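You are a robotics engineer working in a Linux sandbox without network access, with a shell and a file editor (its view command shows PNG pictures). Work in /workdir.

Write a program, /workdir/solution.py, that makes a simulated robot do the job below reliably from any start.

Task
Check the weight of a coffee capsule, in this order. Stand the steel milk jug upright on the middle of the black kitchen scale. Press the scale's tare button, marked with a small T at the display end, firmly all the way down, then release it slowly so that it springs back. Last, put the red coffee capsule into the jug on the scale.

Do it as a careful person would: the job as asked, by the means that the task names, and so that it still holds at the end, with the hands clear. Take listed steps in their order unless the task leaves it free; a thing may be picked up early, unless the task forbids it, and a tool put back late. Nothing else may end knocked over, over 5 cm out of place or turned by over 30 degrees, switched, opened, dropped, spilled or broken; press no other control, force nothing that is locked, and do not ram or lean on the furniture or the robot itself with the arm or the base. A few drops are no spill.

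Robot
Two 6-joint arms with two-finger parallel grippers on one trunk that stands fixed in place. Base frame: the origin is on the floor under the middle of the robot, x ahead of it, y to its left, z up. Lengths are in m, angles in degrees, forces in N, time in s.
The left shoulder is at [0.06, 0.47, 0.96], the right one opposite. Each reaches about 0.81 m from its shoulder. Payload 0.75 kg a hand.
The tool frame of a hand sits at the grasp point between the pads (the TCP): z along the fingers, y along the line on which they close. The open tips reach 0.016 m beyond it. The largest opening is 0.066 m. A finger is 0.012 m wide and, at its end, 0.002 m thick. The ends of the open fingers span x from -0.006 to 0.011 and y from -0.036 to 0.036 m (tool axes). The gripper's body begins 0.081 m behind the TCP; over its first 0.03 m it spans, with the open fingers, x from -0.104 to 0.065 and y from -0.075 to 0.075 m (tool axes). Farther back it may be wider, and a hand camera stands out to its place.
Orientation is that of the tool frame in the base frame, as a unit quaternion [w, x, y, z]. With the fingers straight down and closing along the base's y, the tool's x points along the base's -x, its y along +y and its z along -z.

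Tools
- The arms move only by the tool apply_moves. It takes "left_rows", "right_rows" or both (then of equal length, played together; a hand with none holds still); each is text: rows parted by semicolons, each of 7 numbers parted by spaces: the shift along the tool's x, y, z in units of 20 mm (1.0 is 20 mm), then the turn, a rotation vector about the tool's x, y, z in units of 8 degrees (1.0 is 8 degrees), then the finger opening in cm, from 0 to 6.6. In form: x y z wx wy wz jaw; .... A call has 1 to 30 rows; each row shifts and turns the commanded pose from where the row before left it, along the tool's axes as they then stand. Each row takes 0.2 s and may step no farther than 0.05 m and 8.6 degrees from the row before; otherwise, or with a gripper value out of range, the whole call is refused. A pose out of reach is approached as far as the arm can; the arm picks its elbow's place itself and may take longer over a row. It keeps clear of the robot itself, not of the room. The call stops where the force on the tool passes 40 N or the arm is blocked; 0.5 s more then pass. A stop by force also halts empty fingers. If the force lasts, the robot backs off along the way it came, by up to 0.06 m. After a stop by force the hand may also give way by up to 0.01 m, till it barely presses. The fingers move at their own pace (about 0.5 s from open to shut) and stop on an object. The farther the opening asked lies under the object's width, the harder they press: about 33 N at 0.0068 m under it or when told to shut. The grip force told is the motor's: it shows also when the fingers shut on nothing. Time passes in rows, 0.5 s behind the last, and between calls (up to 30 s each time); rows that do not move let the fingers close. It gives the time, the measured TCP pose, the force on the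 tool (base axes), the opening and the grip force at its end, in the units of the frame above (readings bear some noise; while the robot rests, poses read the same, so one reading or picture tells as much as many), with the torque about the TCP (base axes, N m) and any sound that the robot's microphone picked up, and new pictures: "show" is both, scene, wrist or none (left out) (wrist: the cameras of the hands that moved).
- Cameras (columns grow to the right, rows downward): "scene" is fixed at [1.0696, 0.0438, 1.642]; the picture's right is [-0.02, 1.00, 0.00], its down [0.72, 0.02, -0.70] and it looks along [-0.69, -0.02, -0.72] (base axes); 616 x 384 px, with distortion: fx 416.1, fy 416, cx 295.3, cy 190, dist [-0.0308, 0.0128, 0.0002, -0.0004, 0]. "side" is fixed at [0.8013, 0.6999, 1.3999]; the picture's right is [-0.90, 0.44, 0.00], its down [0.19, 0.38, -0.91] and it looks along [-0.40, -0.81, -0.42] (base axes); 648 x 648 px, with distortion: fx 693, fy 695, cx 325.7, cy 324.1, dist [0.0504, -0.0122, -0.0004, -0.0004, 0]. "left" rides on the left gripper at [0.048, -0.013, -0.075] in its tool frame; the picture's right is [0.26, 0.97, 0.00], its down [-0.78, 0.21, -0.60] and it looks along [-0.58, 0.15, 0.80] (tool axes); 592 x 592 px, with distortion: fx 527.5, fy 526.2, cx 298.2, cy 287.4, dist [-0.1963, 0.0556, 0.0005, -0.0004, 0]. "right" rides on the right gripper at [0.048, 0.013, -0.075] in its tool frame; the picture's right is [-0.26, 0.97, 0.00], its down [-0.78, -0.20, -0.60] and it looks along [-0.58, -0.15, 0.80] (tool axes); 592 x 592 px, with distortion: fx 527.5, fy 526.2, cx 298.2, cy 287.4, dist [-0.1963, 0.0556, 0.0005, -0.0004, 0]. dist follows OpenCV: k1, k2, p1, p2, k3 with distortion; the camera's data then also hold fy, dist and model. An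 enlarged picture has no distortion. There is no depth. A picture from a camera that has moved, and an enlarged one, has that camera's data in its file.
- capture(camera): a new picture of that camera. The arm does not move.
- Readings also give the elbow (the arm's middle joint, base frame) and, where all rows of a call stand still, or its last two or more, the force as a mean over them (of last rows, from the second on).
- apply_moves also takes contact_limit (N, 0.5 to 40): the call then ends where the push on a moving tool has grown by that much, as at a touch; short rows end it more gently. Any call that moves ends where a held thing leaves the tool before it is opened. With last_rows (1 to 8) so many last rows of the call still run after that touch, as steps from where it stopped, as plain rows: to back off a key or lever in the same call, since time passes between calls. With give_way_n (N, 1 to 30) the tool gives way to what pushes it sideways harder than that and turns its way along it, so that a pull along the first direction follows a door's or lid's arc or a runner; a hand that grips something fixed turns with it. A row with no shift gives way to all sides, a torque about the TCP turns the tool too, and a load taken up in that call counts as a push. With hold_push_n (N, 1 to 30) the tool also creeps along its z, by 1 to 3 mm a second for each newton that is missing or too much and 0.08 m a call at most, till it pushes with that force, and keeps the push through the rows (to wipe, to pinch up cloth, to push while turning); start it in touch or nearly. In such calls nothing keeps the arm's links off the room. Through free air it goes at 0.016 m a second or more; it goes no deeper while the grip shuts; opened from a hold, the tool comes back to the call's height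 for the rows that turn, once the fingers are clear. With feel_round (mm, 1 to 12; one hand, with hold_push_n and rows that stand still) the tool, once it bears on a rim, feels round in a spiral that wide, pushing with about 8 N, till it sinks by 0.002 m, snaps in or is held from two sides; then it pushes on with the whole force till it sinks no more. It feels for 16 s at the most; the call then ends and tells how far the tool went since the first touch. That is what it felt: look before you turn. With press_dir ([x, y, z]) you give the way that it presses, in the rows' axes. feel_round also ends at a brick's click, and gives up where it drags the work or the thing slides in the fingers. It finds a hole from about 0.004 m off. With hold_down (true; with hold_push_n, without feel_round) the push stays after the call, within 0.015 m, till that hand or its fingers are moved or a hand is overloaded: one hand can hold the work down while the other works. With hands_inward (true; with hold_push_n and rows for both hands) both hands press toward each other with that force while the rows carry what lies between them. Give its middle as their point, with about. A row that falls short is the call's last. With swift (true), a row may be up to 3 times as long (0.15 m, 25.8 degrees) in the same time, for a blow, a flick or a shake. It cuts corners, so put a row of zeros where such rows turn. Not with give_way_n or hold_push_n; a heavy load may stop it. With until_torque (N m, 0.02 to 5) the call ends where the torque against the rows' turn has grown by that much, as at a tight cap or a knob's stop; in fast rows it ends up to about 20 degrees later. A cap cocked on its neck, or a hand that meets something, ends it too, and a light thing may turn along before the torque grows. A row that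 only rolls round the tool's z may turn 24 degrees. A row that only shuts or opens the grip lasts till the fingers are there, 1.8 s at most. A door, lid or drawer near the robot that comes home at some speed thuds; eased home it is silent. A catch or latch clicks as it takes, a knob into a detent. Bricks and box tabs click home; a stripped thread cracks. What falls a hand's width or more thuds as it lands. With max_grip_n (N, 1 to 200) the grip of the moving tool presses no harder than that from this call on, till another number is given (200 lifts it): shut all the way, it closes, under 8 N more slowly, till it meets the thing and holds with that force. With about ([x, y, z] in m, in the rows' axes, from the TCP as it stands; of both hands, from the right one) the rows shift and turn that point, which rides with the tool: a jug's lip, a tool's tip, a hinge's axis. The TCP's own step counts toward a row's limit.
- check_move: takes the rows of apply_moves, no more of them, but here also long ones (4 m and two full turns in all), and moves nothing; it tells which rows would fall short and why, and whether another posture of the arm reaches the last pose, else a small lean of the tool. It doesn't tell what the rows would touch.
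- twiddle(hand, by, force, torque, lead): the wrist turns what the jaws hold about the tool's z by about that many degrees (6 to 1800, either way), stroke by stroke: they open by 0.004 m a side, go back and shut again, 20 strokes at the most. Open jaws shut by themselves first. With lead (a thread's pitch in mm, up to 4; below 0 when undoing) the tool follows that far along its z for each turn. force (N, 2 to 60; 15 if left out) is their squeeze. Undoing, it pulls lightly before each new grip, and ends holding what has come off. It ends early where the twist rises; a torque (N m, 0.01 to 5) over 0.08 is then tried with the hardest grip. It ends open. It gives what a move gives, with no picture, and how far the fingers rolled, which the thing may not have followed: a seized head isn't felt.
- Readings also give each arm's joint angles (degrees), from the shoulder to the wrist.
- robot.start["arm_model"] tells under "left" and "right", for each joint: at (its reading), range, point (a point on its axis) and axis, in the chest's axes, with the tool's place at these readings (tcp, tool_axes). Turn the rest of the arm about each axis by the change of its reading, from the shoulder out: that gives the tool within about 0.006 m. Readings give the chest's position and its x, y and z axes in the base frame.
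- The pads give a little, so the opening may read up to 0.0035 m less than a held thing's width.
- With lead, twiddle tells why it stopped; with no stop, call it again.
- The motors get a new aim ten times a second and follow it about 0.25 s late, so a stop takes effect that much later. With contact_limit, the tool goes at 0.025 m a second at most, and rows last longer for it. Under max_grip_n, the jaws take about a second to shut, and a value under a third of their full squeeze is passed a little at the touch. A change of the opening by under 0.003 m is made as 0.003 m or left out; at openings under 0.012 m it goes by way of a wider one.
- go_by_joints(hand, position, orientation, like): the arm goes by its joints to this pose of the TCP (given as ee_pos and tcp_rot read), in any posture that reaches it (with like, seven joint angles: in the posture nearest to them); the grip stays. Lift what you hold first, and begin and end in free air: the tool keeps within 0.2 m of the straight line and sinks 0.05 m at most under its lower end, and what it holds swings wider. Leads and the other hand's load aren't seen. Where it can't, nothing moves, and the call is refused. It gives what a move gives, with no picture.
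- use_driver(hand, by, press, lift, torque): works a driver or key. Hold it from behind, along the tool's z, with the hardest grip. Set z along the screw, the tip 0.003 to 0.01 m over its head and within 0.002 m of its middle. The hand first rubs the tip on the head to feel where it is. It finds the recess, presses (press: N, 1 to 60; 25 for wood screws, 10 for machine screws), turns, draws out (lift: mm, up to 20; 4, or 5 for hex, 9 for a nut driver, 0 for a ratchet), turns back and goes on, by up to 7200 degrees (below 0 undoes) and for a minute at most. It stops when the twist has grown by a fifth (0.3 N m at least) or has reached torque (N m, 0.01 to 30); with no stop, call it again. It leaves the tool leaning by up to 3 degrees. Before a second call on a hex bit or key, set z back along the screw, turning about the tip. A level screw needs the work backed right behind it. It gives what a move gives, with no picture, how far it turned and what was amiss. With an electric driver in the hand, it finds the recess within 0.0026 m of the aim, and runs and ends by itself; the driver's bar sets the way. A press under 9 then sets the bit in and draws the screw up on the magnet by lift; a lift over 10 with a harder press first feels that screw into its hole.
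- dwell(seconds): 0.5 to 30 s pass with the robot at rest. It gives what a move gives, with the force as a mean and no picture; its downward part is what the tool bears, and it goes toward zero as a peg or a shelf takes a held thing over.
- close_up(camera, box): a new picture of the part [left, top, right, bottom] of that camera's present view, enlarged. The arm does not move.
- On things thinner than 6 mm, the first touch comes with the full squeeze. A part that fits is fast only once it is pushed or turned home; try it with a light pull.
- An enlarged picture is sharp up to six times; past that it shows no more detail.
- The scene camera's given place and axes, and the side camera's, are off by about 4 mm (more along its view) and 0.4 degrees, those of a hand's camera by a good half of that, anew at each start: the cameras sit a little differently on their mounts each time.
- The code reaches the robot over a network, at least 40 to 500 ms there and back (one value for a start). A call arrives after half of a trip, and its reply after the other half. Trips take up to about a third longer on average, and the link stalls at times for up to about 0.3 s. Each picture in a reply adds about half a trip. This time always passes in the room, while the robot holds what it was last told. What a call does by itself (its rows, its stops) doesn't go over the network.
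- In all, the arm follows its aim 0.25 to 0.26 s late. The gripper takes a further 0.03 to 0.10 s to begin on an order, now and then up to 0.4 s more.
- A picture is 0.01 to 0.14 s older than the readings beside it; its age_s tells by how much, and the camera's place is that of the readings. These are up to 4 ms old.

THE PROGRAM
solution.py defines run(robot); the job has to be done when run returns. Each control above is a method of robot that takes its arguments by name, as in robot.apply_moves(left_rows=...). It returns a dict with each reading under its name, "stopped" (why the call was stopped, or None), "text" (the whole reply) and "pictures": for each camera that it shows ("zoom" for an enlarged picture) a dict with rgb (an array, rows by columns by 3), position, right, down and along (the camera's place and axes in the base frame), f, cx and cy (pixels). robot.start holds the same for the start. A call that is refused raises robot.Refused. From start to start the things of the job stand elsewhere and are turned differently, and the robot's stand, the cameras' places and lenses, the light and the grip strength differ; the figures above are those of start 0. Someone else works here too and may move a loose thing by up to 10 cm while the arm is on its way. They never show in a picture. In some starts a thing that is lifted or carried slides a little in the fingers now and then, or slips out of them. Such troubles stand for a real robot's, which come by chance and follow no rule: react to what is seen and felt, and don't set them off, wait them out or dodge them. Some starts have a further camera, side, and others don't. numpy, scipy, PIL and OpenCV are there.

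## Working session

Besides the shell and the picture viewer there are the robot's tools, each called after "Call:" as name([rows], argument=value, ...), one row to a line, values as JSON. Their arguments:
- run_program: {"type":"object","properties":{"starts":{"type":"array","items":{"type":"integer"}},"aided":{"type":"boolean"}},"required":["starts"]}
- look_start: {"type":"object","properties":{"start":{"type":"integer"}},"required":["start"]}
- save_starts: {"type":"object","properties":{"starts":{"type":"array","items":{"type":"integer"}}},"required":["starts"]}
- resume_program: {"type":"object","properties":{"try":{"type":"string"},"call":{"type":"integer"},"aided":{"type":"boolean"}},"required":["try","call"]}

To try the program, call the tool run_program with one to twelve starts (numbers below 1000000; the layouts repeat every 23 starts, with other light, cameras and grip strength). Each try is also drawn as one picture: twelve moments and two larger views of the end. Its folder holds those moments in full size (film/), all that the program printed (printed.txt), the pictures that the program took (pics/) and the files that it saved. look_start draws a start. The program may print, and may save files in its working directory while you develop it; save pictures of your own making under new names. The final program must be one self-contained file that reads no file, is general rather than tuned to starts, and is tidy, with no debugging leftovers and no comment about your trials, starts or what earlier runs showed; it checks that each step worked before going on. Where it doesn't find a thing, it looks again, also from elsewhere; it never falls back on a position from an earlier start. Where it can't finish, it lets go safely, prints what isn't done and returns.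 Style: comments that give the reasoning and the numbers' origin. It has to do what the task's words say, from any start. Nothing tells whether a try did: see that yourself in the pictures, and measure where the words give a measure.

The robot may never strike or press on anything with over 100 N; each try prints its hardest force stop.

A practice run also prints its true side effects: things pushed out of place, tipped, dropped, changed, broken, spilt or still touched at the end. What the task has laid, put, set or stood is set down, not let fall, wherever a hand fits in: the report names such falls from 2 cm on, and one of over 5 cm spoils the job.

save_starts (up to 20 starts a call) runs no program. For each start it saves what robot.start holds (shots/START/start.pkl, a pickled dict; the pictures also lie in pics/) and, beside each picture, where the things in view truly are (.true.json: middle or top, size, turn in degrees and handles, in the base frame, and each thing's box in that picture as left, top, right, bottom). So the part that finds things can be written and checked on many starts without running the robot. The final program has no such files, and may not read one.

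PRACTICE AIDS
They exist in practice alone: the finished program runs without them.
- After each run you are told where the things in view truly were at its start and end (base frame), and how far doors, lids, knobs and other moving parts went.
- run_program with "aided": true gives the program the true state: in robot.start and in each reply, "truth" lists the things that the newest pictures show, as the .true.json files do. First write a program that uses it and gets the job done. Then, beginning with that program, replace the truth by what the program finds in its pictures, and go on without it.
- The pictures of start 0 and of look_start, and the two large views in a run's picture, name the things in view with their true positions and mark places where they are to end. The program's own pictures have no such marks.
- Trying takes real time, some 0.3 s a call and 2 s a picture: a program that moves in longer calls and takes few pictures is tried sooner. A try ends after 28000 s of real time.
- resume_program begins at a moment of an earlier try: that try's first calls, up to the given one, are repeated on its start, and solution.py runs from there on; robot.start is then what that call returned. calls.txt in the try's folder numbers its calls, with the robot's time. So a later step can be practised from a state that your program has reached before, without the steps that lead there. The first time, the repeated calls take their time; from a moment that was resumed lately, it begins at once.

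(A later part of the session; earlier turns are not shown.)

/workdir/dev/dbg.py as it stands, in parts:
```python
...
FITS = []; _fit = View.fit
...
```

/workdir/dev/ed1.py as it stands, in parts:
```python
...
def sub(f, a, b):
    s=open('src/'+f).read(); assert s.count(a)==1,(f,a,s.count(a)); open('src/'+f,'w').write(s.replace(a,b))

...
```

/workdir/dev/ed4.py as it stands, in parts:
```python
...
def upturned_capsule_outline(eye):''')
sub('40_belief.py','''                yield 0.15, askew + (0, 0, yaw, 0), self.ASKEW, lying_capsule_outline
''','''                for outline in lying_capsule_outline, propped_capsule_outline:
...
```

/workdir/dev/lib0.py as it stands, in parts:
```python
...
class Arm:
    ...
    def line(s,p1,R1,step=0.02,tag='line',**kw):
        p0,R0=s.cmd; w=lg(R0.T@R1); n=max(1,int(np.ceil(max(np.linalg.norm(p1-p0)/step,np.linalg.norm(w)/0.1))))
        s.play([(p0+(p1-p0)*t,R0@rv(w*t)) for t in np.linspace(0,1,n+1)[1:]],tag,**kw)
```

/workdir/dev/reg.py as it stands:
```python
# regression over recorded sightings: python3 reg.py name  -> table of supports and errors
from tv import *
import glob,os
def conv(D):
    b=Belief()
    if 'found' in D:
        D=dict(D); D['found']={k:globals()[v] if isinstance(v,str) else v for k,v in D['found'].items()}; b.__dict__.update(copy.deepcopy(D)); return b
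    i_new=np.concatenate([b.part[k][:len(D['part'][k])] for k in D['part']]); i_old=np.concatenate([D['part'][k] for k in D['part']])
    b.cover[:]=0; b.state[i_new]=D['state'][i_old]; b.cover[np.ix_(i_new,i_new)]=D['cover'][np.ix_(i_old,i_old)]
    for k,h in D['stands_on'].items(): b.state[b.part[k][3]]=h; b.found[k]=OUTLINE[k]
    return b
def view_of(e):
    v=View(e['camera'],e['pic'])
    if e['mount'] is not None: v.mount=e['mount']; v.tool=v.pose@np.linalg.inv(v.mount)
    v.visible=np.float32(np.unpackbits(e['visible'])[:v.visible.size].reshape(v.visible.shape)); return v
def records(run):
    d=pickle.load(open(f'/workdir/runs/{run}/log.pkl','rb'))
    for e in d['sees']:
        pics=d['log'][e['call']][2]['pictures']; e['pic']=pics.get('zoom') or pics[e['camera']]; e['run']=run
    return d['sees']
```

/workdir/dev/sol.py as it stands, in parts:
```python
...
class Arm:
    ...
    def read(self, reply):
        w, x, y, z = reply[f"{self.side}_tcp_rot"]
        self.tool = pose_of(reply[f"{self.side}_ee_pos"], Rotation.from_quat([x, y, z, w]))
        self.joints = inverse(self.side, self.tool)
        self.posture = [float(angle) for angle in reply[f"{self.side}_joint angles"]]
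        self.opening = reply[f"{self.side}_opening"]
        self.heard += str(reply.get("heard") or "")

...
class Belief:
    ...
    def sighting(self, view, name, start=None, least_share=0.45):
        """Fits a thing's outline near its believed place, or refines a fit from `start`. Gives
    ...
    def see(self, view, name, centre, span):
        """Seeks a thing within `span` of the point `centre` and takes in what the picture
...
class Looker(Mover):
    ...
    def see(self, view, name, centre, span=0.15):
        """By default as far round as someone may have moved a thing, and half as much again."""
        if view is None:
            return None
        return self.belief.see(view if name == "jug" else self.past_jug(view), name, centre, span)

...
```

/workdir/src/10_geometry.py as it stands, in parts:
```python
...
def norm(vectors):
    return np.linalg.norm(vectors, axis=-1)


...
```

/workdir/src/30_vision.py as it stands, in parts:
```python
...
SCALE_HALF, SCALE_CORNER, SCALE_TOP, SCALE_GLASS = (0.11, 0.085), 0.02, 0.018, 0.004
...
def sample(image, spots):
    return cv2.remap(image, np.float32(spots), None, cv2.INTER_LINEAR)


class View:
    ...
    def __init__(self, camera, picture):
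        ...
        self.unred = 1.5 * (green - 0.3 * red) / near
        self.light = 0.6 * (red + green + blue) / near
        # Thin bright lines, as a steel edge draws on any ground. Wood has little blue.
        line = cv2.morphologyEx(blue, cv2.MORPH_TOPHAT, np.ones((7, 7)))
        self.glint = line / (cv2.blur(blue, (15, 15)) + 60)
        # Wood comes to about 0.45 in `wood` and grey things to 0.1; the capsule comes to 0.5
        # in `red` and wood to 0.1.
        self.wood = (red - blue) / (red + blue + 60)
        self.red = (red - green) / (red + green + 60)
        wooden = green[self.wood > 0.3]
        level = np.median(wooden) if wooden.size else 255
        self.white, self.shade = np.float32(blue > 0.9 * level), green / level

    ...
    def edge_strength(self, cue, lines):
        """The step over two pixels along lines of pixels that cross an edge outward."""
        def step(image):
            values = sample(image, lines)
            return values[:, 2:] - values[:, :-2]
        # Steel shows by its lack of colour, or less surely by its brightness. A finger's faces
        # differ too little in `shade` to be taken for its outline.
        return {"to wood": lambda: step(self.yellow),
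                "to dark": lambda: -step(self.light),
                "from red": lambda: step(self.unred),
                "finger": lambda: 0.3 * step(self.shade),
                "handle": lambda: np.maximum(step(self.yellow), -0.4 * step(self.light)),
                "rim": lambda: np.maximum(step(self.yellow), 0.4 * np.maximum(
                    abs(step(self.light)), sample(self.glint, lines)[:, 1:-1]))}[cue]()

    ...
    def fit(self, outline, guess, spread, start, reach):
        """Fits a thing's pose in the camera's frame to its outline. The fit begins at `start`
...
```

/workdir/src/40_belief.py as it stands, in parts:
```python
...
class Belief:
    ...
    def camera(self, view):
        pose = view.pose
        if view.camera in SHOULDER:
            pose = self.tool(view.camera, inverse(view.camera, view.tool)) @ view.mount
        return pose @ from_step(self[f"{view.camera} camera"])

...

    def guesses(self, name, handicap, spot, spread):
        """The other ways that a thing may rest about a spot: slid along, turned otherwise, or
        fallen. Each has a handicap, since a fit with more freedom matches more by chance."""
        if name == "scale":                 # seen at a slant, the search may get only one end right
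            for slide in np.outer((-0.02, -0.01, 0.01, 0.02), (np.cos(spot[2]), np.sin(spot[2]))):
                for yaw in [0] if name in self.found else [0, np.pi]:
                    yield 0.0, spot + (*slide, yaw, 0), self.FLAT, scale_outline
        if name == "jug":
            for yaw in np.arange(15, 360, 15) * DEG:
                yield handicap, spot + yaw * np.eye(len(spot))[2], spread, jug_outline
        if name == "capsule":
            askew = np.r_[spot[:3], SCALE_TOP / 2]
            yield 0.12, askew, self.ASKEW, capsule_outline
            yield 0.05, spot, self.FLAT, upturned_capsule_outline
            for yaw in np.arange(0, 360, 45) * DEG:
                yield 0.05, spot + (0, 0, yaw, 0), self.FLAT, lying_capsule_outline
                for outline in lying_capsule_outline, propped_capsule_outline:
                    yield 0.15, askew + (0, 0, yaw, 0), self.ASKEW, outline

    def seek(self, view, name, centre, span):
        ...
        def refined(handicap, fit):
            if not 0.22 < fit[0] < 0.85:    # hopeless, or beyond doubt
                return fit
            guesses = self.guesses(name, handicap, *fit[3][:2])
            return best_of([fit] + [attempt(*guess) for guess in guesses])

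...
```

View /tmp/a.png

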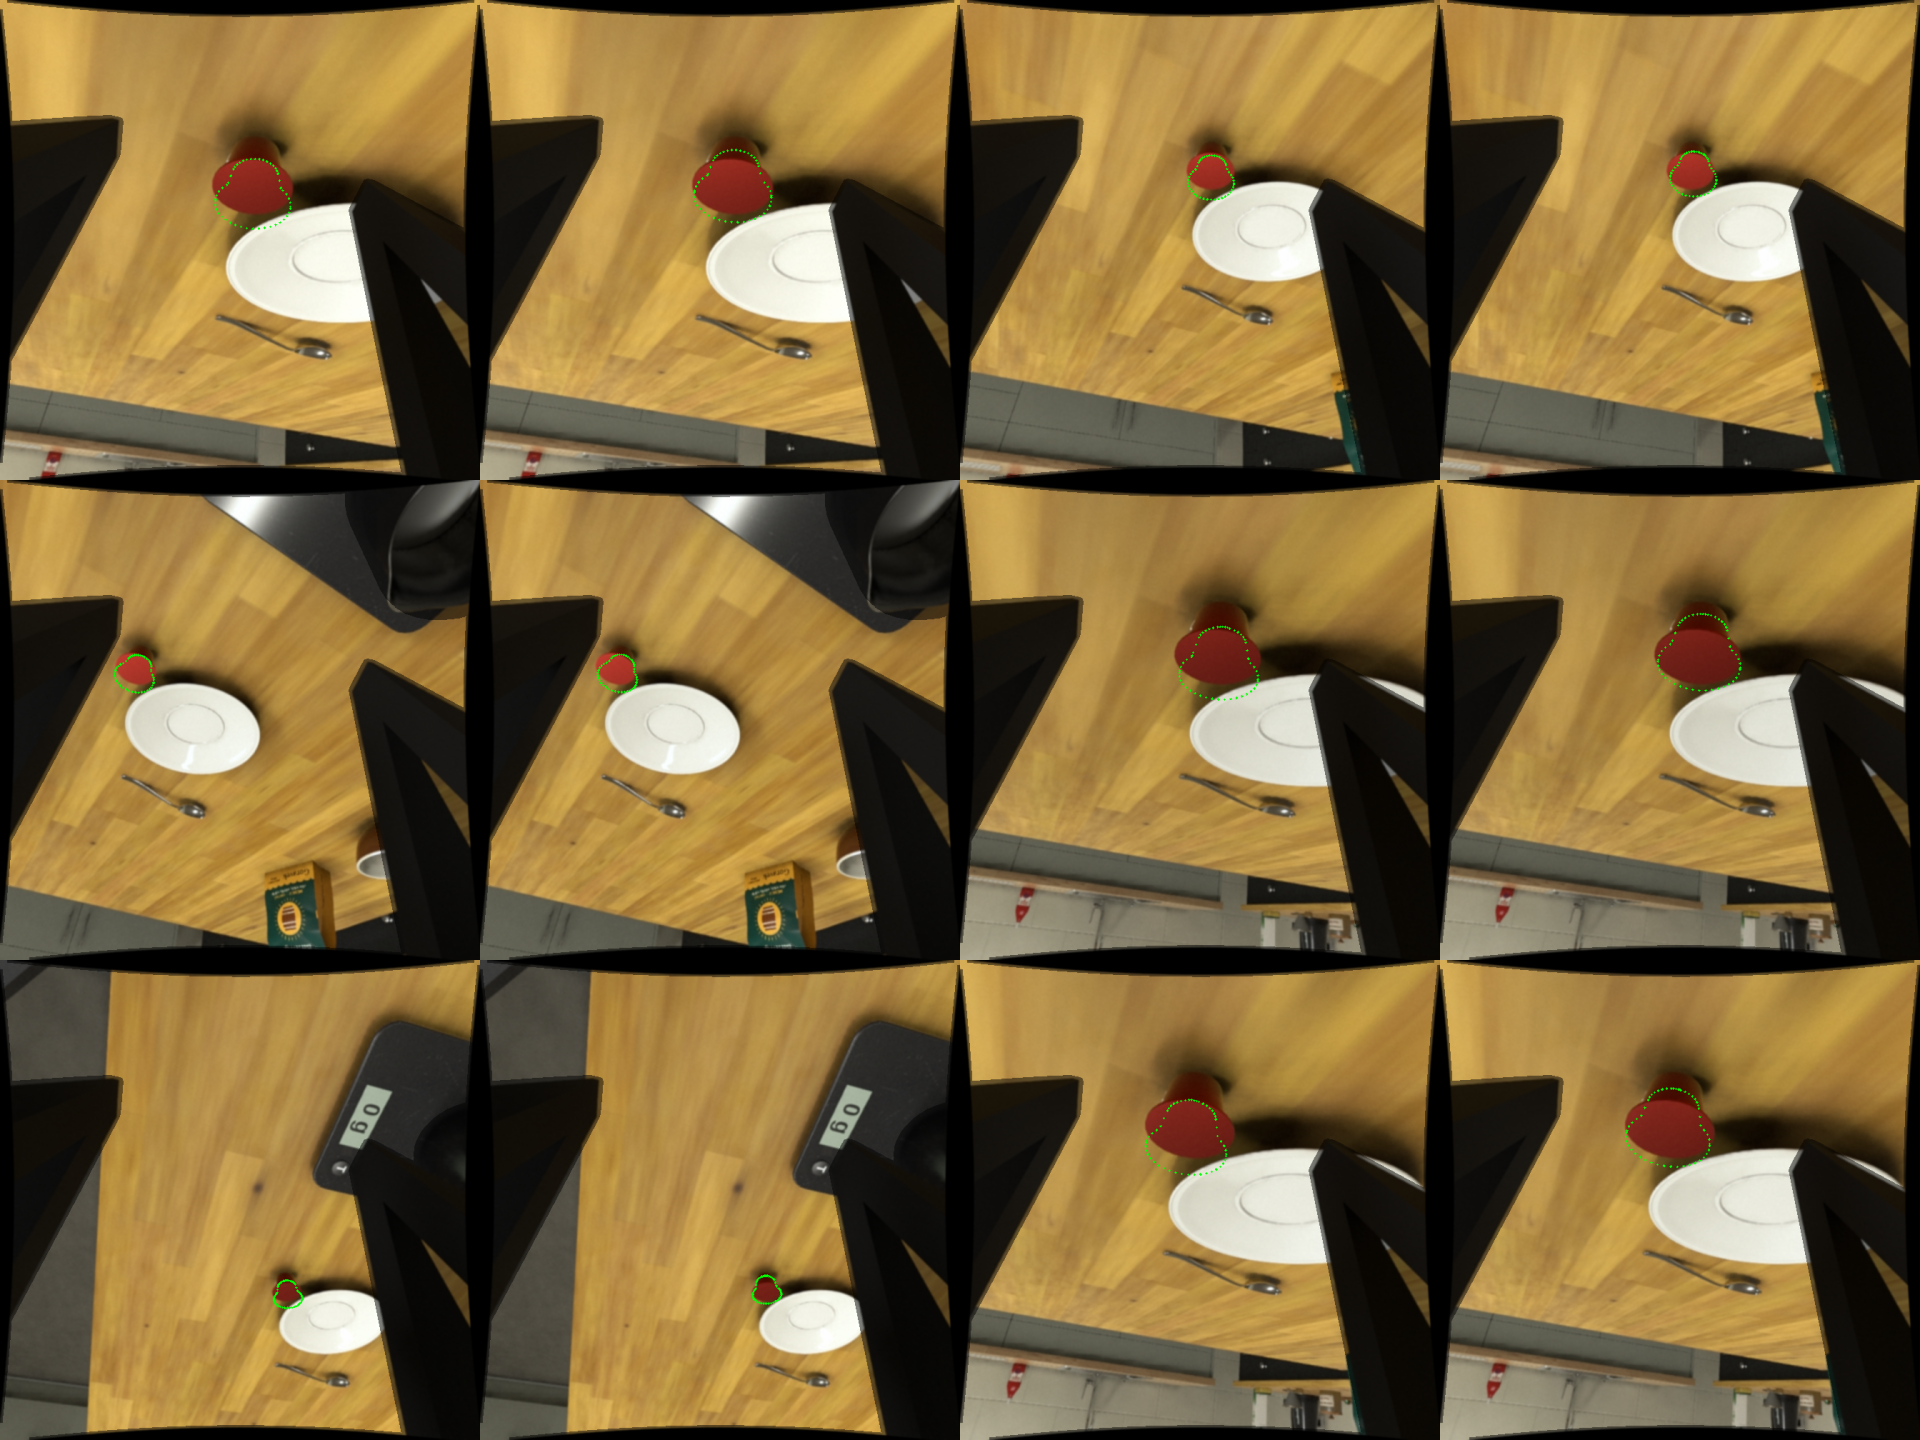

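```bash
cd /workdir; cp -r src dev/src_040; cat dev/ed1.py | head -12; cat dev/sol.py; ls runs | wc -l; du -sh runs; ls dev/*.py | tr '\n' ' '; sed -n 270,295p src/30_vision.py
```

```text
import re
def sub(f, a, b):
    s=open('src/'+f).read(); assert s.count(a)==1,(f,a,s.count(a)); open('src/'+f,'w').write(s.replace(a,b))

# ---- clearance
sub('50_station.py','''    return np.minimum(drum_gap(points, JUG_FOOT, JUG_HEIGHT),       # with handle and spout
                      box_gap(points, (0.013, 0, 0.06), (0.061, HANDLE_RADIUS, 0.03)))
''','''    # Handle and spout count as a slab 2 cm thick, too thick to pass between the hand's points.
    return np.minimum(drum_gap(points, JUG_FOOT, JUG_HEIGHT),
                      box_gap(points, (0.013, 0, 0.06), (0.061, 0.01, 0.03)))
''')
sub('50_station.py','''        """Takes a hand to a pose: directly if that way is clear, else over the top."""
"""Checks a coffee capsule's weight: stands the milk jug on the middle of the scale, tares the
scale, and puts the capsule into the jug.

The fixed cameras find the things. A hand's own camera then looks again from close by, since the
hands lie degrees off their readings; one filter (Belief) holds the things' places together with
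those errors. The next step is always chosen from what was last seen and felt (Job.step), so a
thing that has been moved or has slipped out is sought again and its step is done anew.

The shoulders stand far apart and neither arm reaches the whole worktop. The arm nearer the
scale does the work there; the other first brings over what that one cannot reach.
"""

import copy

import cv2
import numpy as np
from scipy.spatial.transform import Rotation

DEG = np.pi / 180
X, Y, Z = 0, 1, 2


class Trouble(Exception):
    """A step that cannot be done; its text tells why."""


# ---------------------------------------------------------------- poses
# Poses are 4x4 matrices, in metres and radians. Most helpers also take stacks of them.

def shift(x=0.0, y=0.0, z=0.0):
    pose = np.tile(np.eye(4), np.broadcast(x, y, z).shape + (1, 1))
    pose[..., X, 3], pose[..., Y, 3], pose[..., Z, 3] = x, y, z
    return pose


def turn(axis, angle):
    pose = np.tile(np.eye(4), np.shape(angle) + (1, 1))
    i, j = (axis + 1) % 3, (axis + 2) % 3
    pose[..., i, i] = pose[..., j, j] = np.cos(angle)
    pose[..., j, i], pose[..., i, j] = np.sin(angle), -np.sin(angle)
    return pose


def pose_of(position, rotation):
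    pose = shift(*position)
    pose[:3, :3] = rotation.as_matrix()
    return pose


def from_step(step):
    """The pose for a shift and a rotation vector."""
    return pose_of(step[:3], Rotation.from_rotvec(step[3:]))


def step_between(a, b):
    """The shift and rotation vector, in a's axes, that lead from pose a to pose b."""
    pose = np.linalg.inv(a) @ b
    return np.r_[pose[:3, 3], Rotation.from_matrix(pose[:3, :3]).as_rotvec()]


def place(pose, points):
    """Points given in the frame of a pose, in the frame that the pose is given in."""
    return points @ np.swapaxes(pose[..., :3, :3], -1, -2) + pose[..., None, :3, 3]


def norm(vectors):
    return np.linalg.norm(vectors, axis=-1)


def wrap(angle):
    return (angle + np.pi) % (2 * np.pi) - np.pi


def bearing(vector):
    return np.arctan2(vector[..., Y], vector[..., X])


def combinations(*degrees):
    """Every combination of these lists of angles, as one flat array in radians for each."""
    return [angles.ravel() * DEG for angles in np.meshgrid(*degrees)]


# ---------------------------------------------------------------- the arms' build
# Lengths and ranges follow robot.start["arm_model"]. Joints here are: waist, rise of the
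# upper arm, bend of the elbow, forearm roll, wrist pitch and wrist roll.

SHOULDER = {"left": np.array([0.06, 0.47, 0.96]), "right": np.array([0.06, -0.47, 0.96])}
RISE, BEND = 1, 2
# Swinging up by the shoulder works at any reach, where going straight up would run out of arm.
# The elbow goes along by a quarter, so that its friction acts the same way as the shoulder's;
# else the two together would read as a large force along a stretched arm.
UP = np.array([0, 1, -0.25, 0, 0, 0])
UPPER_ARM, FOREARM, HAND_LENGTH = 0.3058, 0.300, 0.200
# The ranges are cut by about 4 degrees to leave room for corrections. Elbow and wrist pitch
# stay farther from straight, where the arm would lose a direction of motion.
LOWEST = np.array([-150, 12, 15, -150, 10, -171]) * DEG
HIGHEST = np.array([150, 150, 150, 150, 122, 171]) * DEG
FLANGE_TO_TOOL = shift(HAND_LENGTH) @ turn(Y, 90 * DEG)


def forward(side, joints):
    """The tool's pose at these joint angles."""
    waist, rise, bend, roll, pitch, spin = np.moveaxis(joints, -1, 0)
    return (shift(*SHOULDER[side]) @ turn(Z, waist) @ turn(Y, -rise) @ shift(UPPER_ARM)
            @ turn(Y, bend) @ shift(FOREARM) @ turn(X, roll) @ turn(Y, pitch) @ turn(X, spin)
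            @ FLANGE_TO_TOOL)


def inverse(side, tool):
    """The elbow-up joint angles for a tool pose. Out of reach, the bend comes out below 0."""
    flange = tool @ np.linalg.inv(FLANGE_TO_TOOL)
    wrist = flange[..., :3, 3] - SHOULDER[side]
    cosine = (norm(wrist) ** 2 - UPPER_ARM ** 2 - FOREARM ** 2) / (2 * UPPER_ARM * FOREARM)
    bend = np.arccos(np.clip(cosine, -1, 1)) - np.maximum(cosine - 1, 0)
    rise = np.arcsin(wrist[..., Z] / norm(wrist)) + np.arctan2(
        FOREARM * np.sin(bend), UPPER_ARM + FOREARM * np.cos(bend))
    waist = bearing(wrist)
    rest = turn(Y, rise - bend) @ turn(Z, -waist) @ flange
    return np.stack([waist, rise, bend, np.arctan2(rest[..., Y, X], -rest[..., Z, X]),
                     np.arccos(np.clip(rest[..., X, X], -1, 1)),
                     np.arctan2(rest[..., X, Y], rest[..., X, Z])], axis=-1)


def leeway(joints):
    """How far the tightest joint is from the end of its range; below 0 if beyond it."""
    return np.minimum(joints - LOWEST, HIGHEST - joints).min(axis=-1)


# A fingertip as its own camera shows it, in tool axes: it ends at z = 15.2 mm and spans
# x = -1.2 to 8.1 mm. Toward the palm the finger widens by these slopes, to -x and +x,
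# and its inner and outer faces draw away from the other finger.
TIP_Z, TIP_BACK, TIP_FRONT, TIP_THICKNESS = 0.0152, -0.0012, 0.0081, 0.0025
SLOPE_BACK, SLOPE_FRONT, SLOPE_INNER, SLOPE_OUTER = 0.357, 0.21, 0.096, 0.418
TIPS = shift((TIP_BACK + TIP_FRONT) / 2, 0, TIP_Z)
WIDE_OPEN = 0.066


def finger_corners(opening, side, back):
    """The four corners of a finger's cross-section, `back` metres behind its tip."""
    back = np.asarray(back, float)
    xs = TIP_BACK - SLOPE_BACK * back, TIP_FRONT + SLOPE_FRONT * back
    ys = 0.0003 + SLOPE_INNER * back, TIP_THICKNESS + SLOPE_OUTER * back
    return np.array([np.stack([x, side * (opening / 2 + y), TIP_Z - back], axis=-1)
                     for x in xs for y in ys])


def hand_at(point, heading, lean, roll=0.0):
    """The tool pose with the middle of the fingertips at a point. The fingers point down,
    and forward along `heading` by `lean`; without roll the hand's camera is underneath."""
    point = np.asarray(point, float)
    return (shift(point[..., X], point[..., Y], point[..., Z]) @ turn(Z, heading)
            @ turn(Y, np.pi - np.asarray(lean)) @ turn(Z, roll) @ np.linalg.inv(TIPS))


# ---------------------------------------------------------------- moving an arm

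# A moving joint trails its aim by its friction, and shoulder and elbow also sag. These are
# the measured means; each arm learns what differs from them as it moves.
FRICTION = np.array([0.22, 1.1, 0.62, 0.35, 0.35, 0.35]) * DEG


def sag(joints):
    upper, fore = np.cos(joints[RISE]), np.cos(joints[RISE] - joints[BEND])
    return np.array([0, 0.25 - 1.11 * upper - 1.17 * fore, 0.5, 0, 0, 0]) * DEG


# In N m a radian, from the friction above and what it reads as. Elbow and wrist count double,
# since their friction bears a part of any load.
STIFFNESS = np.array([200, 200, 400, 100, 100, 100])


def pushing_down(side, joints, force):
    """The aims at which fingertips that are held up at these joint angles push down with
    `force`. Each joint leads by the torque on it, so that the tips do not skid."""
    raised = (forward(side, joints + 1e-6 * np.eye(6)) - forward(side, joints)) @ TIPS
    return joints - force * raised[:, Z, 3] / 1e-6 / STIFFNESS


class Arm:
    """Drives one arm through joint angles, so that its readings come to rest at them."""

    def __init__(self, robot, side):
        self.robot, self.side = robot, side
        self.heard = ""                     # the sounds of its moves, since last cleared
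        self.read(robot.start)
        self.jaw = WIDE_OPEN
        self.aim = self.tool                # the commanded pose, which rows go on from
        self.lead_range = np.array([-FRICTION, FRICTION])
        start = View(side, robot.start["pictures"][side])
        self.mount = np.linalg.inv(self.tool) @ start.pose

    def read(self, reply):
        w, x, y, z = reply[f"{self.side}_tcp_rot"]
        self.tool = pose_of(reply[f"{self.side}_ee_pos"], Rotation.from_quat([x, y, z, w]))
        self.joints = inverse(self.side, self.tool)
        self.posture = [float(angle) for angle in reply[f"{self.side}_joint angles"]]
        self.opening = reply[f"{self.side}_opening"]
        self.heard += str(reply.get("heard") or "")

    def go_by_joints(self, tool):
        """Moves in free air and leaves the commanded pose known for certain."""
        x, y, z, w = Rotation.from_matrix(tool[:3, :3]).as_quat().tolist()
        try:
            reply = self.robot.go_by_joints(hand=self.side, position=tool[:3, 3].tolist(),
                                            orientation=[w, x, y, z], like=self.posture)
        except self.robot.Refused:
            return
        self.read(reply)
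        self.aim = self.tool if reply["stopped"] else tool

    def play(self, aims, pace, **options):
        """Commands these joint angles in turn, at `pace` metres a row at most.
        Gives the reason if the arm was stopped."""
        rows, poses = [], [self.aim]
        last = inverse(self.side, self.aim)
        for aim in aims:
            # Steps stay a little under the 8.6 degrees that a row may turn.
            ends = forward(self.side, np.linspace(last, aim, 9))
            steps = np.array([step_between(a, b) for a, b in zip(ends, ends[1:])])
            count = len(steps) * max(norm(steps[:, :3]).max() / pace,
                                     norm(steps[:, 3:]).max() / (7 * DEG))
            poses.extend(forward(self.side, np.linspace(last, aim, int(count) + 2)[1:]))
            last = aim
        for a, b in zip(poses, poses[1:]):
            row = step_between(a, b) / np.repeat([0.02, 8 * DEG], 3)
            rows.append(" ".join(f"{value:.5f}" for value in [*row, self.jaw * 100]))
        for first in range(0, len(rows), 30):
            batch = rows[first:first + 30]
            reply = self.robot.apply_moves(**{f"{self.side}_rows": ";".join(batch)}, **options)
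            self.read(reply)
            self.aim = poses[first + len(batch)]
            if reply["stopped"] or "out of reach" in reply["text"]:
                # Either leaves the commanded pose unsure by a centimetre or some degrees. A small
                # move by the joints, 2 degrees up, sets it anew and clears whatever was touched.
                self.aim = self.tool
                self.go_by_joints(forward(self.side, self.joints + 2 * DEG * UP))
                return reply["stopped"] or "fell short of a pose"
        return None

    def follow(self, path, pace=0.03, learn=True):
        """Moves through a list of joint angles. Gives the reason if the arm was stopped."""
        at, aims = self.joints, []
        lead = inverse(self.side, self.aim) - at + sag(at)
        for joints in path:
            # A joint that turns back must have its aim swung through the friction first.
            # The factor 20 has that done within the first 0.1 degrees.
            swung = np.clip(lead + 20 * (joints - at), *self.lead_range)
            if np.any(abs(swung - lead) > FRICTION) and abs(joints - at).max() > 3 * DEG:
                aims.append(at - sag(at) + swung)
            at, lead = joints, swung
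            aims.append(at - sag(at) + lead)
        stopped = self.play(aims, pace)
        if learn and not stopped:
            # Half of the miss is taken as lasting, since it also holds noise; part of that
            # is taken to hold for the other direction as well, as a load's sag does.
            miss = np.clip(at - self.joints, -DEG, DEG)
            sliding = np.isclose(lead, self.lead_range)
            self.lead_range += miss * (0.5 * sliding + 0.2 * sliding[::-1])
            self.lead_range[1] = np.maximum(self.lead_range[1], self.lead_range[0] + FRICTION / 2)
        return stopped

    def set_jaw(self, opening, force=200):
        self.jaw = opening
        self.play([inverse(self.side, self.aim)], 0.03, max_grip_n=force)


# ---------------------------------------------------------------- the things' shapes
# Measured in enlarged pictures. A thing's frame sits under its middle, on what it stands on.

SCALE_HALF, SCALE_CORNER, SCALE_TOP, SCALE_GLASS = (0.11, 0.085), 0.02, 0.018, 0.004
# The scale's x runs away from the display end. The pan is the part beyond the display.
DISPLAY, DISPLAY_HALF = (-0.0868, 0.0), (0.012, 0.030)
BUTTON, PAN = np.array([-0.0865, -0.055, 0.021]), np.array([0.018, 0.0, SCALE_TOP])
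# The jug's x runs toward its handle, a bent tube whose middle line is given as (x, z).
JUG_HEIGHT, JUG_RIM, JUG_FOOT = 0.091, 0.037, 0.039
HANDLE = np.array([(38, 80), (44, 83.5), (52, 85), (60, 82), (66, 75), (70, 60), (69, 45),
                   (63, 30)]) / 1000
HANDLE_RADIUS = 0.0042
# The capsule's flange and cup as (radius, height).
CAPSULE_FLANGE = np.array([(18.5, 0), (18.5, 1)]) / 1000
CAPSULE_CUP = np.array([(15, 1), (14.4, 6), (13.7, 11), (12.9, 16), (12, 21), (7, 26)]) / 1000


def rings(profile, count=36):
    """Points on a round body, given as (radius, height) pairs."""
    angle = np.linspace(0, 2 * np.pi, count, endpoint=False)
    return np.concatenate([np.c_[r * np.cos(angle), r * np.sin(angle), np.full(count, z)]
                           for r, z in profile])


def rounded_box(half, corner, spacing):
    """A rectangle's outline with round corners: points (x, y), counterclockwise."""
    angle = np.linspace(0, 2 * np.pi, 401)
    ray = np.c_[np.cos(angle), np.sin(angle)]
    line = np.sign(ray) * (np.array(half) - corner) + corner * ray
    run = np.r_[0, np.cumsum(norm(np.diff(line, axis=0)))]
    spots = np.arange(0, run[-1], spacing)
    return np.c_[np.interp(spots, run, line[:, X]), np.interp(spots, run, line[:, Y])]


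# An outline is a list of edges, each (cue, points, tangents, outward directions). The cue
# names what changes in a picture on crossing the edge outward; see View.edge_strength.

def loop_edge(cue, line, height):
    points = np.c_[line, np.full(len(line), height)]
    tangents = np.roll(points, -1, axis=0) - np.roll(points, 1, axis=0)
    return cue, points, tangents, np.cross(tangents, [0, 0, 1])


def scale_outline(eye):
    body = loop_edge("to wood", rounded_box(SCALE_HALF, SCALE_CORNER, 0.006), SCALE_TOP)
< truncated lines 324-1465 >
...012, 0.011), "capsule": (0.017, 0.040)}
    # How well a thing's place is known after it has been set down: it may have slid in the grip.
    SET_DOWN = (0.008, 0.008, 10 * DEG, 0, 0, 0)

    def __init__(self, robot):
        super().__init__(robot)
        self.corrected = self.tared = self.loaded = self.clearing = False

    def holds(self, arm, name):
        least, most = self.HELD_WIDTH[name]
        return arm.jaw == 0 and least < arm.opening < most

    def check_hold(self, arm, name):
        if not self.holds(arm, name):
            raise Trouble(f"the {name} is not in the fingers")

    def let_go(self, arm, name):
        arm.set_jaw(OPENING[name])
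        self.straight(arm, self.where(arm) @ shift(z=-APPROACH))

    def grasp(self, arm, name, grasp):
        tool = self.belief.thing(name) @ grasp
        self.failed_poses.append(tool)      # till it has proved good
        self.travel(arm, tool @ shift(z=-APPROACH))
        self.confirm(arm, name)
        arm.set_jaw(OPENING[name])
        self.settle(arm, self.belief.thing(name) @ grasp)
        arm.set_jaw(0, self.SQUEEZE[name])
        if not self.holds(arm, name):
            self.let_go(arm, name)
            self.belief.put(name, self.belief[name][:4], self.SET_DOWN, self.belief.found[name])
            raise Trouble(f"the fingers missed the {name}")
        self.failed_poses.pop()

    def set_down(self, arm, name, grasp, goal):
        """Brings a held thing to stand at `goal`; the fingers still hold it."""
        tool, height = goal @ grasp, SCALE_TOP * (goal[Z, 3] > self.belief.table + SCALE_TOP / 2)
        if name == "jug":
            # Pinched at one side, it hangs askew by 4 degrees: its foot comes down 4.5 mm
            # toward that side, and 3 mm farther along the hand's heading.
            tool[:2, 3] += 0.0035 * tool[:2, X] - 0.0045 * (tool @ TIPS - goal)[:2, 3] / JUG_RIM
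            path = self.plan_carry(arm, grasp, goal, LIFT - height)
            self.follow(arm, self.belief.joints(arm.side, path), 0.035)
        else:
            self.travel(arm, self.lifted(arm, tool, LIFT))
        self.check_hold(arm, name)
        self.swing(arm, self.lifted(arm, tool, 0.015))
        # Aiming 5 mm too low makes sure of the touch; the soft arm presses with some 4 N.
        self.swing(arm, self.lifted(arm, tool, -0.005), 0.004, learn=False)
        spot = [*goal[:2, 3], bearing(goal[:3, X]), height]
        self.belief.put(name, spot, self.SET_DOWN, OUTLINE[name])
        if height:
            self.check_unmoved("scale")

    def put_into_jug(self, arm):
        opening = arm.opening + 0.008       # the pads give by up to 3.5 mm; the rest frees it
        tool = self.plan_drop(arm, opening)
        self.rise(arm)
        self.travel(arm, self.lifted(arm, tool, 0.06))
        # Just clear of the rim, the hand's camera still sees two fifths of it past the capsule.
        self.swing(arm, self.lifted(arm, tool, 0.035))
        self.check_hold(arm, "capsule")
        over_mouth = shift(*-self.middle("jug")) @ tool
        self.failed_poses.append(tool)
        self.confirm(arm, "jug")
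        self.settle(arm, shift(*self.middle("jug")) @ over_mouth)
        self.failed_poses.pop()
        arm.set_jaw(opening)
        self.rise(arm)

    def move(self, name, aside=False):
        """Moves a thing one stage on. What has become of it, the next step's looks will tell."""
        self.park()
        self.free = FreeMap()
        for camera in self.fixed_views:
            self.map_clutter(self.fixed_view(camera))
        # The close looks may show that the other arm does better. That one then keeps the task.
        arm = self.plan(name, self.arms.values(), aside)[1]
        for last_choice in False, True:
            if arm is self.worker() and not aside:
                self.inspect(arm, "scale" if name == "jug" else "jug")
                if name == "capsule" and not self.jug_centred():
                    return
            self.inspect(arm, name)
            arms = [arm] if last_choice else self.arms.values()
            cost, best_arm, grasp, goal = self.plan(name, arms, aside)
            if best_arm is arm:
                break
            arm = best_arm
        if cost > self.WORST_COST:
            raise Trouble(f"neither hand has a safe way to move the {name}")
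        self.grasp(arm, name, grasp)
        origin = self.belief.thing(name)
        del self.belief.found[name]
        try:
            self.swing(arm, self.lifted(arm, self.where(arm), LIFT))
            self.check_hold(arm, name)
            if goal is None:
                self.put_into_jug(arm)
            else:
                self.set_down(arm, name, grasp, goal)
                self.let_go(arm, name)
        except Trouble:
            self.belief.found.pop(name, None)
            self.lost_at[name] = arm, self.where(arm)[:2, 3]
            if self.holds(arm, name):       # where it came from, there is room and the arm reaches
                self.swing(arm, self.lifted(arm, self.where(arm), 0.03))
                self.set_down(arm, name, grasp, origin)
                self.let_go(arm, name)
            raise

    def push_jug(self):
        """Slides a jug that stands on the scale to the middle. Tells whether it could."""
        arm = self.worker()
        tools = self.plan_push(arm) if self.belief.on_scale("jug") else None
        if tools is None:
            return False
        self.travel(arm, self.lifted(arm, tools[0], LIFT))
        self.check_unmoved("jug")
        arm.set_jaw(PUSH_OPENING)
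        self.settle(arm, tools[0])
        self.straight(arm, tools[1], 0.006)
        spot = [*self.pan()[:2, 3], self.belief["jug"][2], SCALE_TOP]
        self.belief.put("jug", spot, self.SET_DOWN, jug_outline)
        arm.set_jaw(WIDE_OPEN)
        self.straight(arm, tools[0])
        return True

    def jug_offset(self):
        return norm((self.belief.thing("jug") - self.pan())[:2, 3])

    def jug_centred(self):
        """Within 12 mm of the pan's middle. Once it has been corrected or the scale tared,
        up to 2 cm, half the radius of its foot, is not worth the risk of another touch."""
        allowed = 0.02 if self.corrected or self.tared else 0.012
        return self.belief.on_scale("jug") and self.jug_offset() < allowed

    def tare(self):
        arm = self.worker()
        press = self.plan_press(arm)
        self.travel(arm, self.lifted(arm, self.belief.thing("scale") @ press, LIFT))
        self.confirm(arm, "scale")
        arm.set_jaw(0)
        tool = self.belief.thing("scale") @ press
        self.settle(arm, self.lifted(arm, tool, 0.008))
        # Some 6 N take the button down to its stop, 2 mm deep, where it clicks; twice that is firm.
        # Friction may eat up part of the push, so if no click comes, half as much again is tried.
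        touch, arm.heard = self.belief.joints(arm.side, tool), ""
        self.follow(arm, [touch, pushing_down(arm.side, touch, 12)], 0.003, learn=False)
        if "click" not in arm.heard:
            self.follow(arm, [pushing_down(arm.side, touch, 18)], 0.003, learn=False)
        clicked = "click" in arm.heard
        self.swing(arm, self.lifted(arm, tool, 0.015), 0.001, learn=False)      # 5 mm a second
        self.rise(arm)
        if not clicked:
            del self.belief.found["scale"]  # to be sought afresh
            raise Trouble("the tare button did not click")
        if self.read_display(arm) == "weight":
            raise Trouble("the display has not gone to zero")
        self.tared = True

    def capsule_in_jug(self):
        """The jug's wall can hide the capsule from every camera. So it counts as inside when
        the display has left zero, it is not seen lying anywhere else, and no red shows on
        the scale, where the jug may hide too much of it for its outline to be known."""
        arm = self.worker()
        if self.read_display(arm) == "zero":
            return False
        views, jug = [self.inspect(arm, "jug")], self.middle("jug")
        if self.see(views[0], "capsule", jug) or self.survey("capsule"):
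            return False
        views += [self.close_up(camera, jug, 0.2) for camera in self.fixed_views]
        for view in filter(None, views):
            for *spot, _, height in self.belief.candidates(self.past_jug(view), "capsule", jug,
                                                           0.15, 3):
                if height > 0:
                    self.lost_at["capsule"] = arm, spot
                    return False
        return True

    def capsule_in_the_way(self):
        """Whether it has fallen on the scale and would be tared away with the jug, or lies in
        reach within a hand's width of the jug, with no room for a good grasp."""
        if not self.tared:
            return self.belief.on_scale("capsule")
        return (norm((self.belief.thing("capsule") - self.pan())[:2, 3]) < JUG_FOOT + 0.09
                and 9 < self.plan("capsule", self.arms.values(), False)[0] < np.inf)

    def clear_scale(self):
        """Sets the jug aside, and then the capsule, to begin anew."""
        name = "jug" if self.belief.on_scale("jug") else "capsule"
        self.clearing, self.tared = True, False
        self.move(name, aside=True)
        self.clearing = name == "jug"

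    def step(self):
        """Does the next thing that is due. Tells whether the job is done."""
        for name in "scale", "jug":
            if name not in self.belief.found:
                self.find(name)
        if "capsule" not in self.belief.found and not self.loaded:
            self.loaded = self.tared and self.capsule_in_jug()
            if not self.loaded:
                self.find("capsule")
        if self.loaded and self.jug_centred():
            return True
        if self.jug_offset() < SCALE_HALF[Y] and not (self.tared and self.jug_centred()):
            self.inspect(self.worker(), "jug")
            self.inspect(self.worker(), "scale")
        centred = self.jug_centred()
        if not centred:
            self.corrected = self.belief.on_scale("jug")
            self.tared = self.loaded        # an empty jug that is set anew is tared anew
        if not self.loaded and (self.clearing or self.capsule_in_the_way()):
            self.clear_scale()
        elif not centred:
            if not self.push_jug():
                self.move("jug")
        elif not self.tared:
            self.tare()
        elif not self.loaded:
            self.move("capsule")
        return False

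    def back_off(self):
        """Lets go of anything still held, low over the worktop, and lifts the hand clear."""
        arm = self.busy
        if arm:
            for name in self.HELD_WIDTH:
                if self.holds(arm, name):
                    low = 0.068 if name == "jug" else 0.01      # the tips' height in a grasp
                    drop = (self.where(arm) @ TIPS)[Z, 3] - self.belief.table - low
                    self.swing(arm, self.lifted(arm, self.where(arm), -drop), 0.006, learn=False)
                    self.let_go(arm, name)
            self.rise(arm)

    def not_done(self):
        standing = {"scale", "jug"} <= self.belief.found.keys() and self.jug_centred()
        steps = {"the jug is not on the middle of the scale": standing,
                 "the scale is not tared": self.tared, "the capsule is not in the jug": self.loaded}
        return [text for text, done in steps.items() if not done]

    def work(self):
        for arm in self.arms.values():
            arm.go_by_joints(self.parking(arm))
        # The job takes four to six steps; the rest is for troubles, but not one over and over.
        troubles = []
        for _ in range(40):
            try:
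                self.back_off()
                if self.step():
                    break
            except (Trouble, self.robot.Refused) as trouble:
                print(f"Trouble: {trouble}.")
                troubles.append(str(trouble))
                if troubles.count(str(trouble)) == 6:
                    break


def run(robot):
    job = Job(robot)
    job.work()
    try:
        job.back_off()
        job.park()
    except (Trouble, robot.Refused) as trouble:
        print(f"The hand could not be parked: {trouble}.")
    missing = job.not_done()
    print("Not done: " + "; ".join(missing) + "." if missing else "Done.")
249
18G	runs
dev/a_direct.py dev/a_pinch.py dev/a_rim.py dev/a_watch.py dev/aims.py dev/base.py dev/beside.py dev/bias.py dev/c1.py dev/c2.py dev/c3.py dev/conf.py dev/dbg.py dev/disp.py dev/drop.py dev/ed1.py dev/ed2.py dev/ed3.py dev/ed4.py dev/err.py dev/err2.py dev/err3.py dev/err4.py dev/fin.py dev/fing0.py dev/fing1.py dev/fric.py dev/fric2.py dev/geo.py dev/kin.py dev/lay.py dev/lib0.py dev/lying.py dev/mkreplay.py dev/mkset.py dev/mont.py dev/offs.py dev/oor.py dev/p1.py dev/p2.py dev/press.py dev/r_fing.py dev/r_fing2.py dev/r_fing3.py dev/r_jug.py dev/r_lean.py dev/r_lying.py dev/r_scale.py dev/rect.py dev/reg.py dev/resume.py dev/rim0.py dev/rs.py dev/slips.py dev/slips2.py dev/sol.py dev/solution_013.py dev/solution_029.py dev/stiff.py dev/summ.py dev/summ2.py dev/t1.py dev/t2.py dev/tr.py dev/tv.py dev/up1.py dev/v_jug.py dev/vis0.py dev/x1.py dev/x2.py dev/x3.py         to_wood, to_dark = slope(self.wood), -slope(self.light)
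        glint = sample(cv2.dilate(self.glint, np.ones((3, 3))), pixels)
        glint = np.minimum(cv2.GaussianBlur(glint, (0, 0), 0.7) / 0.25, 1) * seen
        yaws = np.arange(0, 360, 5 if name == "scale" else 10) * DEG
        scores = np.zeros((len(yaws), size, size), np.float32)
        for cue, points, _, outward in OUTLINE[name](np.array([0, 0, 1.0])):
            cells = np.int32(np.round(place(turn(Z, yaws), points[::2]) / cell)) + rim
            outs = place(turn(Z, yaws), (outward / norm(outward)[:, None])[::2]).tolist()
            for score, spots, directions in zip(scores, cells, outs):
                for (column, row, _), (x, y, _) in zip(spots, directions):
                    at = np.s_[row:row + size, column:column + size]
                    wood, dark = (x * way[X][at] + y * way[Y][at] for way in (to_wood, to_dark))
                    if cue == "rim":
                        score += np.maximum(np.maximum(wood, 0.6 * abs(dark)), glint[at])
                    elif cue == "handle":
                        score += np.maximum(wood, 0.8 * dark)
                    else:
                        score += dark if cue == "to dark" else wood
        best = scores.max(axis=0)
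        if name == "jug":                   # unlike a saucer or a cup, it is not white inside
            best *= cv2.blur(sample(self.white, pixels), (21, 21))[inner] < 0.6
        return grid[inner], best, yaws[scores.argmax(axis=0)]

    def read_display(self, scale):
        """What a scale at this pose shows: "zero", "weight", or None if it can't be read."""
        cell = 0.0003
```

```bash
cd /workdir; ls -la dev/sol.py; cat dev/build.sh; cat > dev/mkcaps.py <<'E'
from reg import *
out=[]
for d in sorted(glob.glob('/workdir/runs/0[2-4]*')):
    run=os.path.basename(d)
    if run<'022' or not os.path.exists(d+'/log.pkl'): continue
    try: R=records(run)
    except Exception as ex: print(run,ex); continue
    R=[e for e in R if e['name']=='capsule' and 'found' in e['pre']]
    odd=[e for e in R if e['ok']!='there' and e['call']>12 or e['post']['found'].get('capsule','capsule_outline')!='capsule_outline']
    norm_=[e for e in R if not any(e is o for o in odd)]
    for e in odd[:10]+norm_[1:3]:
        e['pic']={k:v for k,v in e['pic'].items()}; out.append(e)
print(len(out)); pickle.dump(out,open('/tmp/caps.pkl','wb'))
E
export OMP_NUM_THREADS=1 PYTHONPATH=$PYTHONPATH:dev; time timeout 550 python3 dev/mkcaps.py; ls -la /tmp/caps.pkl
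```

```text
-rw-r--r-- 1 agent agent 90628 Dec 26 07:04 dev/sol.py
#!/bin/bash
# usage: build.sh [appendix files...]
cd /workdir; cat src/[0-9]*.py > dev/sol.py; cat dev/sol.py "$@" > solution.py
593
-rw-r--r-- 1 agent agent 679611483 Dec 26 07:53 /tmp/caps.pkl
real	0m28.903s
user	0m3.428s
sys	0m21.421s
```

```bash
cd /workdir; cat > dev/r_caps.py <<'E'
from reg import *
from multiprocessing import Pool
R=pickle.load(open('/tmp/caps.pkl','rb'))
def one(i):
    e=R[i]; v,b=view_of(e),conv(e['pre']); FITS.clear()
    r=b.see(v,'capsule',e['centre'],e['span'])
    s=b.sighting(v,'capsule',least_share=.25)[0] if r else 0
    return dict(run=e['run'],call=e['call'],cam=e['camera'],r=r,s=round(float(s),2),kind=b.found['capsule'].__name__[:5] if r else '',
                xy=b['capsule'].copy(),t=e['truth'].get('capsule'),zt=e['truth'].get('capzt'))
if __name__=='__main__':
    with Pool(2) as p: out=p.map(one,range(len(R)),chunksize=8)
    pickle.dump(out,open(sys.argv[1],'wb'))
E
cat > dev/r_capscmp.py <<'E'
import pickle,sys,numpy as np
A,B=(pickle.load(open(f,'rb')) for f in sys.argv[1:3])
def d(a):
    e='' if a['t'] is None or not a['r'] else '%.0f'%(1000*np.linalg.norm(a['xy'][:2]-a['t'][:2]))
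    return f"{a['r']} {a['kind']} s{a['s']} z{a['xy'][3]*1000:.0f} t{np.degrees(np.linalg.norm(a['xy'][4:])):.0f} e{e}" if a['r'] else 'None'
for a,b in zip(A,B):
    if a['r']!=b['r'] or a['kind']!=b['kind'] or (a['r'] and np.linalg.norm(a['xy'][:2]-b['xy'][:2])>.002):
        print(a['run'],a['call'],a['cam'],a['zt'],'|',d(a),'|',d(b))
for S in A,B:
    s=np.array([a['s'] for a in S if a['r']]); print(len(s),s.mean(),np.percentile(s,[5,25,50]))
E
export OMP_NUM_THREADS=1 PYTHONPATH=$PYTHONPATH:dev; time timeout 570 python3 dev/r_caps.py /tmp/c0.pkl
```

```text
real	1m38.184s
user	3m3.826s
sys	0m7.607s
```

```bash
cd /workdir; cat > /tmp/e.py <<'E'
exec(open('dev/ed1.py').read().split('# ---- clearance')[0])
sub('40_belief.py','def guesses(self, name, handicap, spot, spread):','def guesses(self, view, name, handicap, spot, spread):')
sub('40_belief.py','self.guesses(name, handicap, *fit[3][:2])','self.guesses(view, name, handicap, *fit[3][:2])')
sub('40_belief.py','''            askew = np.r_[spot[:3], SCALE_TOP / 2]
            yield 0.12, askew, self.ASKEW, capsule_outline
            yield 0.05, spot, self.FLAT, upturned_capsule_outline
''','''            # What is higher than the search took it to be is also nearer along the sight line.
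            # Upturned, the flange makes its red patch 9 mm higher.
            eye = self.camera(view)[:3, 3] - (*spot[:2], self.table + spot[3])
            nearer = np.r_[eye[:2], 0, 0] / eye[Z]
            askew = spot + (nearer + (0, 0, 0, 1)) * (SCALE_TOP / 2 - spot[3])
            yield 0.12, askew, self.ASKEW, capsule_outline
            yield 0.05, spot + 0.009 * nearer, self.FLAT, upturned_capsule_outline
''')
sub('30_vision.py','''        # differ too little in `shade` to be taken for its outline.
''','''        # differ too little in `shade` to be taken for its outline. A saucer's edge makes the same
        # step as the capsule's, but has no red beside it.
''')
sub('30_vision.py','''                "from red": lambda: step(self.unred),
''','''                "from red": lambda: step(self.unred) * sample(self.by_red, lines)[:, 1:-1],
''')
sub('30_vision.py','''        self.red = (red - green) / (red + green + 60)
''','''        self.red = (red - green) / (red + green + 60)
        self.by_red = cv2.dilate(np.float32(self.red > 0.2), np.ones((7, 7)))
''')
E
python3 /tmp/e.py; dev/build.sh dev/dbg.py; export OMP_NUM_THREADS=1 PYTHONPATH=$PYTHONPATH:dev; timeout 570 python3 dev/r_caps.py /tmp/c1.pkl; python3 dev/r_capscmp.py /tmp/c0.pkl /tmp/c1.pkl
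```

```text
022_start48 165 scene (0.914, 107) | moved lying s0.63 z0 t0 e4 | None
022_start67 80 left (0.913, 0) | moved capsu s0.78 z5 t0 e3 | there capsu s0.67 z0 t0 e7
023_start71 79 right (0.913, 0) | there capsu s0.79 z1 t1 e4 | moved capsu s0.87 z5 t1 e4
024_start100 57 left (0.913, 0) | moved capsu s0.8 z3 t0 e3 | there capsu s0.65 z0 t0 e7
024_start101 98 scene (0.914, 107) | moved lying s1.0 z18 t0 e15 | moved capsu s0.64 z18 t0 e17
024_start101 104 left (0.914, 107) | moved lying s0.83 z4 t0 e5 | None
024_start101 108 left (0.914, 107) | there lying s0.67 z4 t1 e6 | None
026_start125 81 scene (0.913, 180) | moved lying s0.6 z0 t0 e15 | None
026_start125 87 left (0.913, 180) | None | moved uptur s0.71 z0 t0 e4
026_start125 89 left (0.913, 180) | None | moved uptur s0.67 z0 t0 e4
026_start125 96 side (0.913, 180) | moved uptur s0.73 z0 t0 e4 | None
028_start148 52 left (0.913, 0) | there capsu s0.64 z0 t0 e3 | moved capsu s0.85 z5 t0 e11
030_start220 61 left (0.913, 0) | moved capsu s0.79 z0 t0 e5 | moved capsu s0.88 z6 t0 e11
030_start225 202 left (0.913, 0) | None | moved capsu s0.57 z0 t0 e1
032_start237 114 side (0.923, 58) | None | moved propp s0.78 z9 t2 e5
032_start237 115 side (0.923, 58) | None | moved propp s0.78 z9 t2 e5
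032_start237 116 side (0.923, 58) | None | moved propp s0.76 z9 t2 e5
032_start238 55 left (0.913, 0) | moved capsu s0.81 z0 t0 e3 | there capsu s0.65 z0 t0 e6
032_start238 86 scene (0.931, 0) | None | moved capsu s0.97 z18 t0 e8
032_start240 114 left (0.913, 180) | moved uptur s0.92 z0 t0 e3 | moved uptur s0.92 z0 t0 e3
032_start240 64 left (0.913, 0) | there capsu s0.67 z0 t0 e4 | moved capsu s0.79 z4 t0 e10
036_start237 8 scene (0.923, 58) | moved propp s0.72 z9 t0 e14 | moved propp s0.7 z10 t1 e12
037_start238 56 left (0.913, 0) | moved capsu s0.78 z3 t1 e2 | there capsu s0.63 z0 t0 e6
037_start238 89 left (0.914, 107) | None | moved lying s0.94 z0 t0 e11
037_start248 73 scene (0.931, 0) | moved lying s0.83 z18 t0 e3 | moved capsu s0.88 z18 t0 e2
037_start250 76 side (0.931, 0) | None | moved capsu s0.68 z18 t0 e7
037_start250 77 side (0.931, 0) | None | moved capsu s0.66 z18 t0 e6
037_start250 82 side (0.931, 0) | None | moved capsu s0.76 z18 t0 e4
037_start250 83 side (0.931, 0) | None | moved capsu s0.71 z18 t0 e6
037_start250 92 left (0.931, 0) | None | moved capsu s0.81 z18 t0 e6
038_start252 112 left (0.913, 0) | moved capsu s0.65 z3 t0 e5 | there capsu s0.62 z0 t0 e2
039_start261 54 left (0.913, 0) | there capsu s0.67 z0 t0 e10 | moved capsu s0.85 z4 t0 e7
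039_start278 104 side (0.931, 0) | moved capsu s0.56 z18 t0 e6 | None
040_start272 101 left (0.913, 180) | None | moved uptur s0.71 z0 t0 e8
040_start272 109 left (0.913, 180) | moved lying s0.69 z0 t0 e15 | moved uptur s0.75 z0 t0 e8
040_start272 116 left (0.913, 180) | None | moved uptur s0.62 z0 t0 e8
040_start272 118 left (0.913, 180) | None | moved uptur s0.65 z0 t0 e8
040_start272 130 left (0.913, 180) | moved lying s0.67 z0 t0 e8 | moved uptur s0.75 z0 t0 e8
040_start273 78 left (0.913, 0) | moved capsu s0.81 z4 t0 e9 | there capsu s0.65 z0 t0 e3
040_start273 115 side (0.913, 0) | moved capsu s0.9 z10 t0 e6 | moved capsu s0.98 z11 t0 e11
040_start273 126 side (0.913, 0) | moved capsu s0.92 z10 t0 e7 | moved capsu s0.94 z11 t1 e10
040_start273 148 side (0.913, 0) | moved capsu s0.94 z10 t1 e6 | moved capsu s0.92 z11 t1 e9
040_start273 159 side (0.913, 0) | moved capsu s0.87 z8 t0 e2 | moved capsu s0.91 z10 t1 e7
383 0.8543603133159268 [0.67 0.77 0.89]
393 0.8521882951653943 [0.67 0.76 0.88]
```

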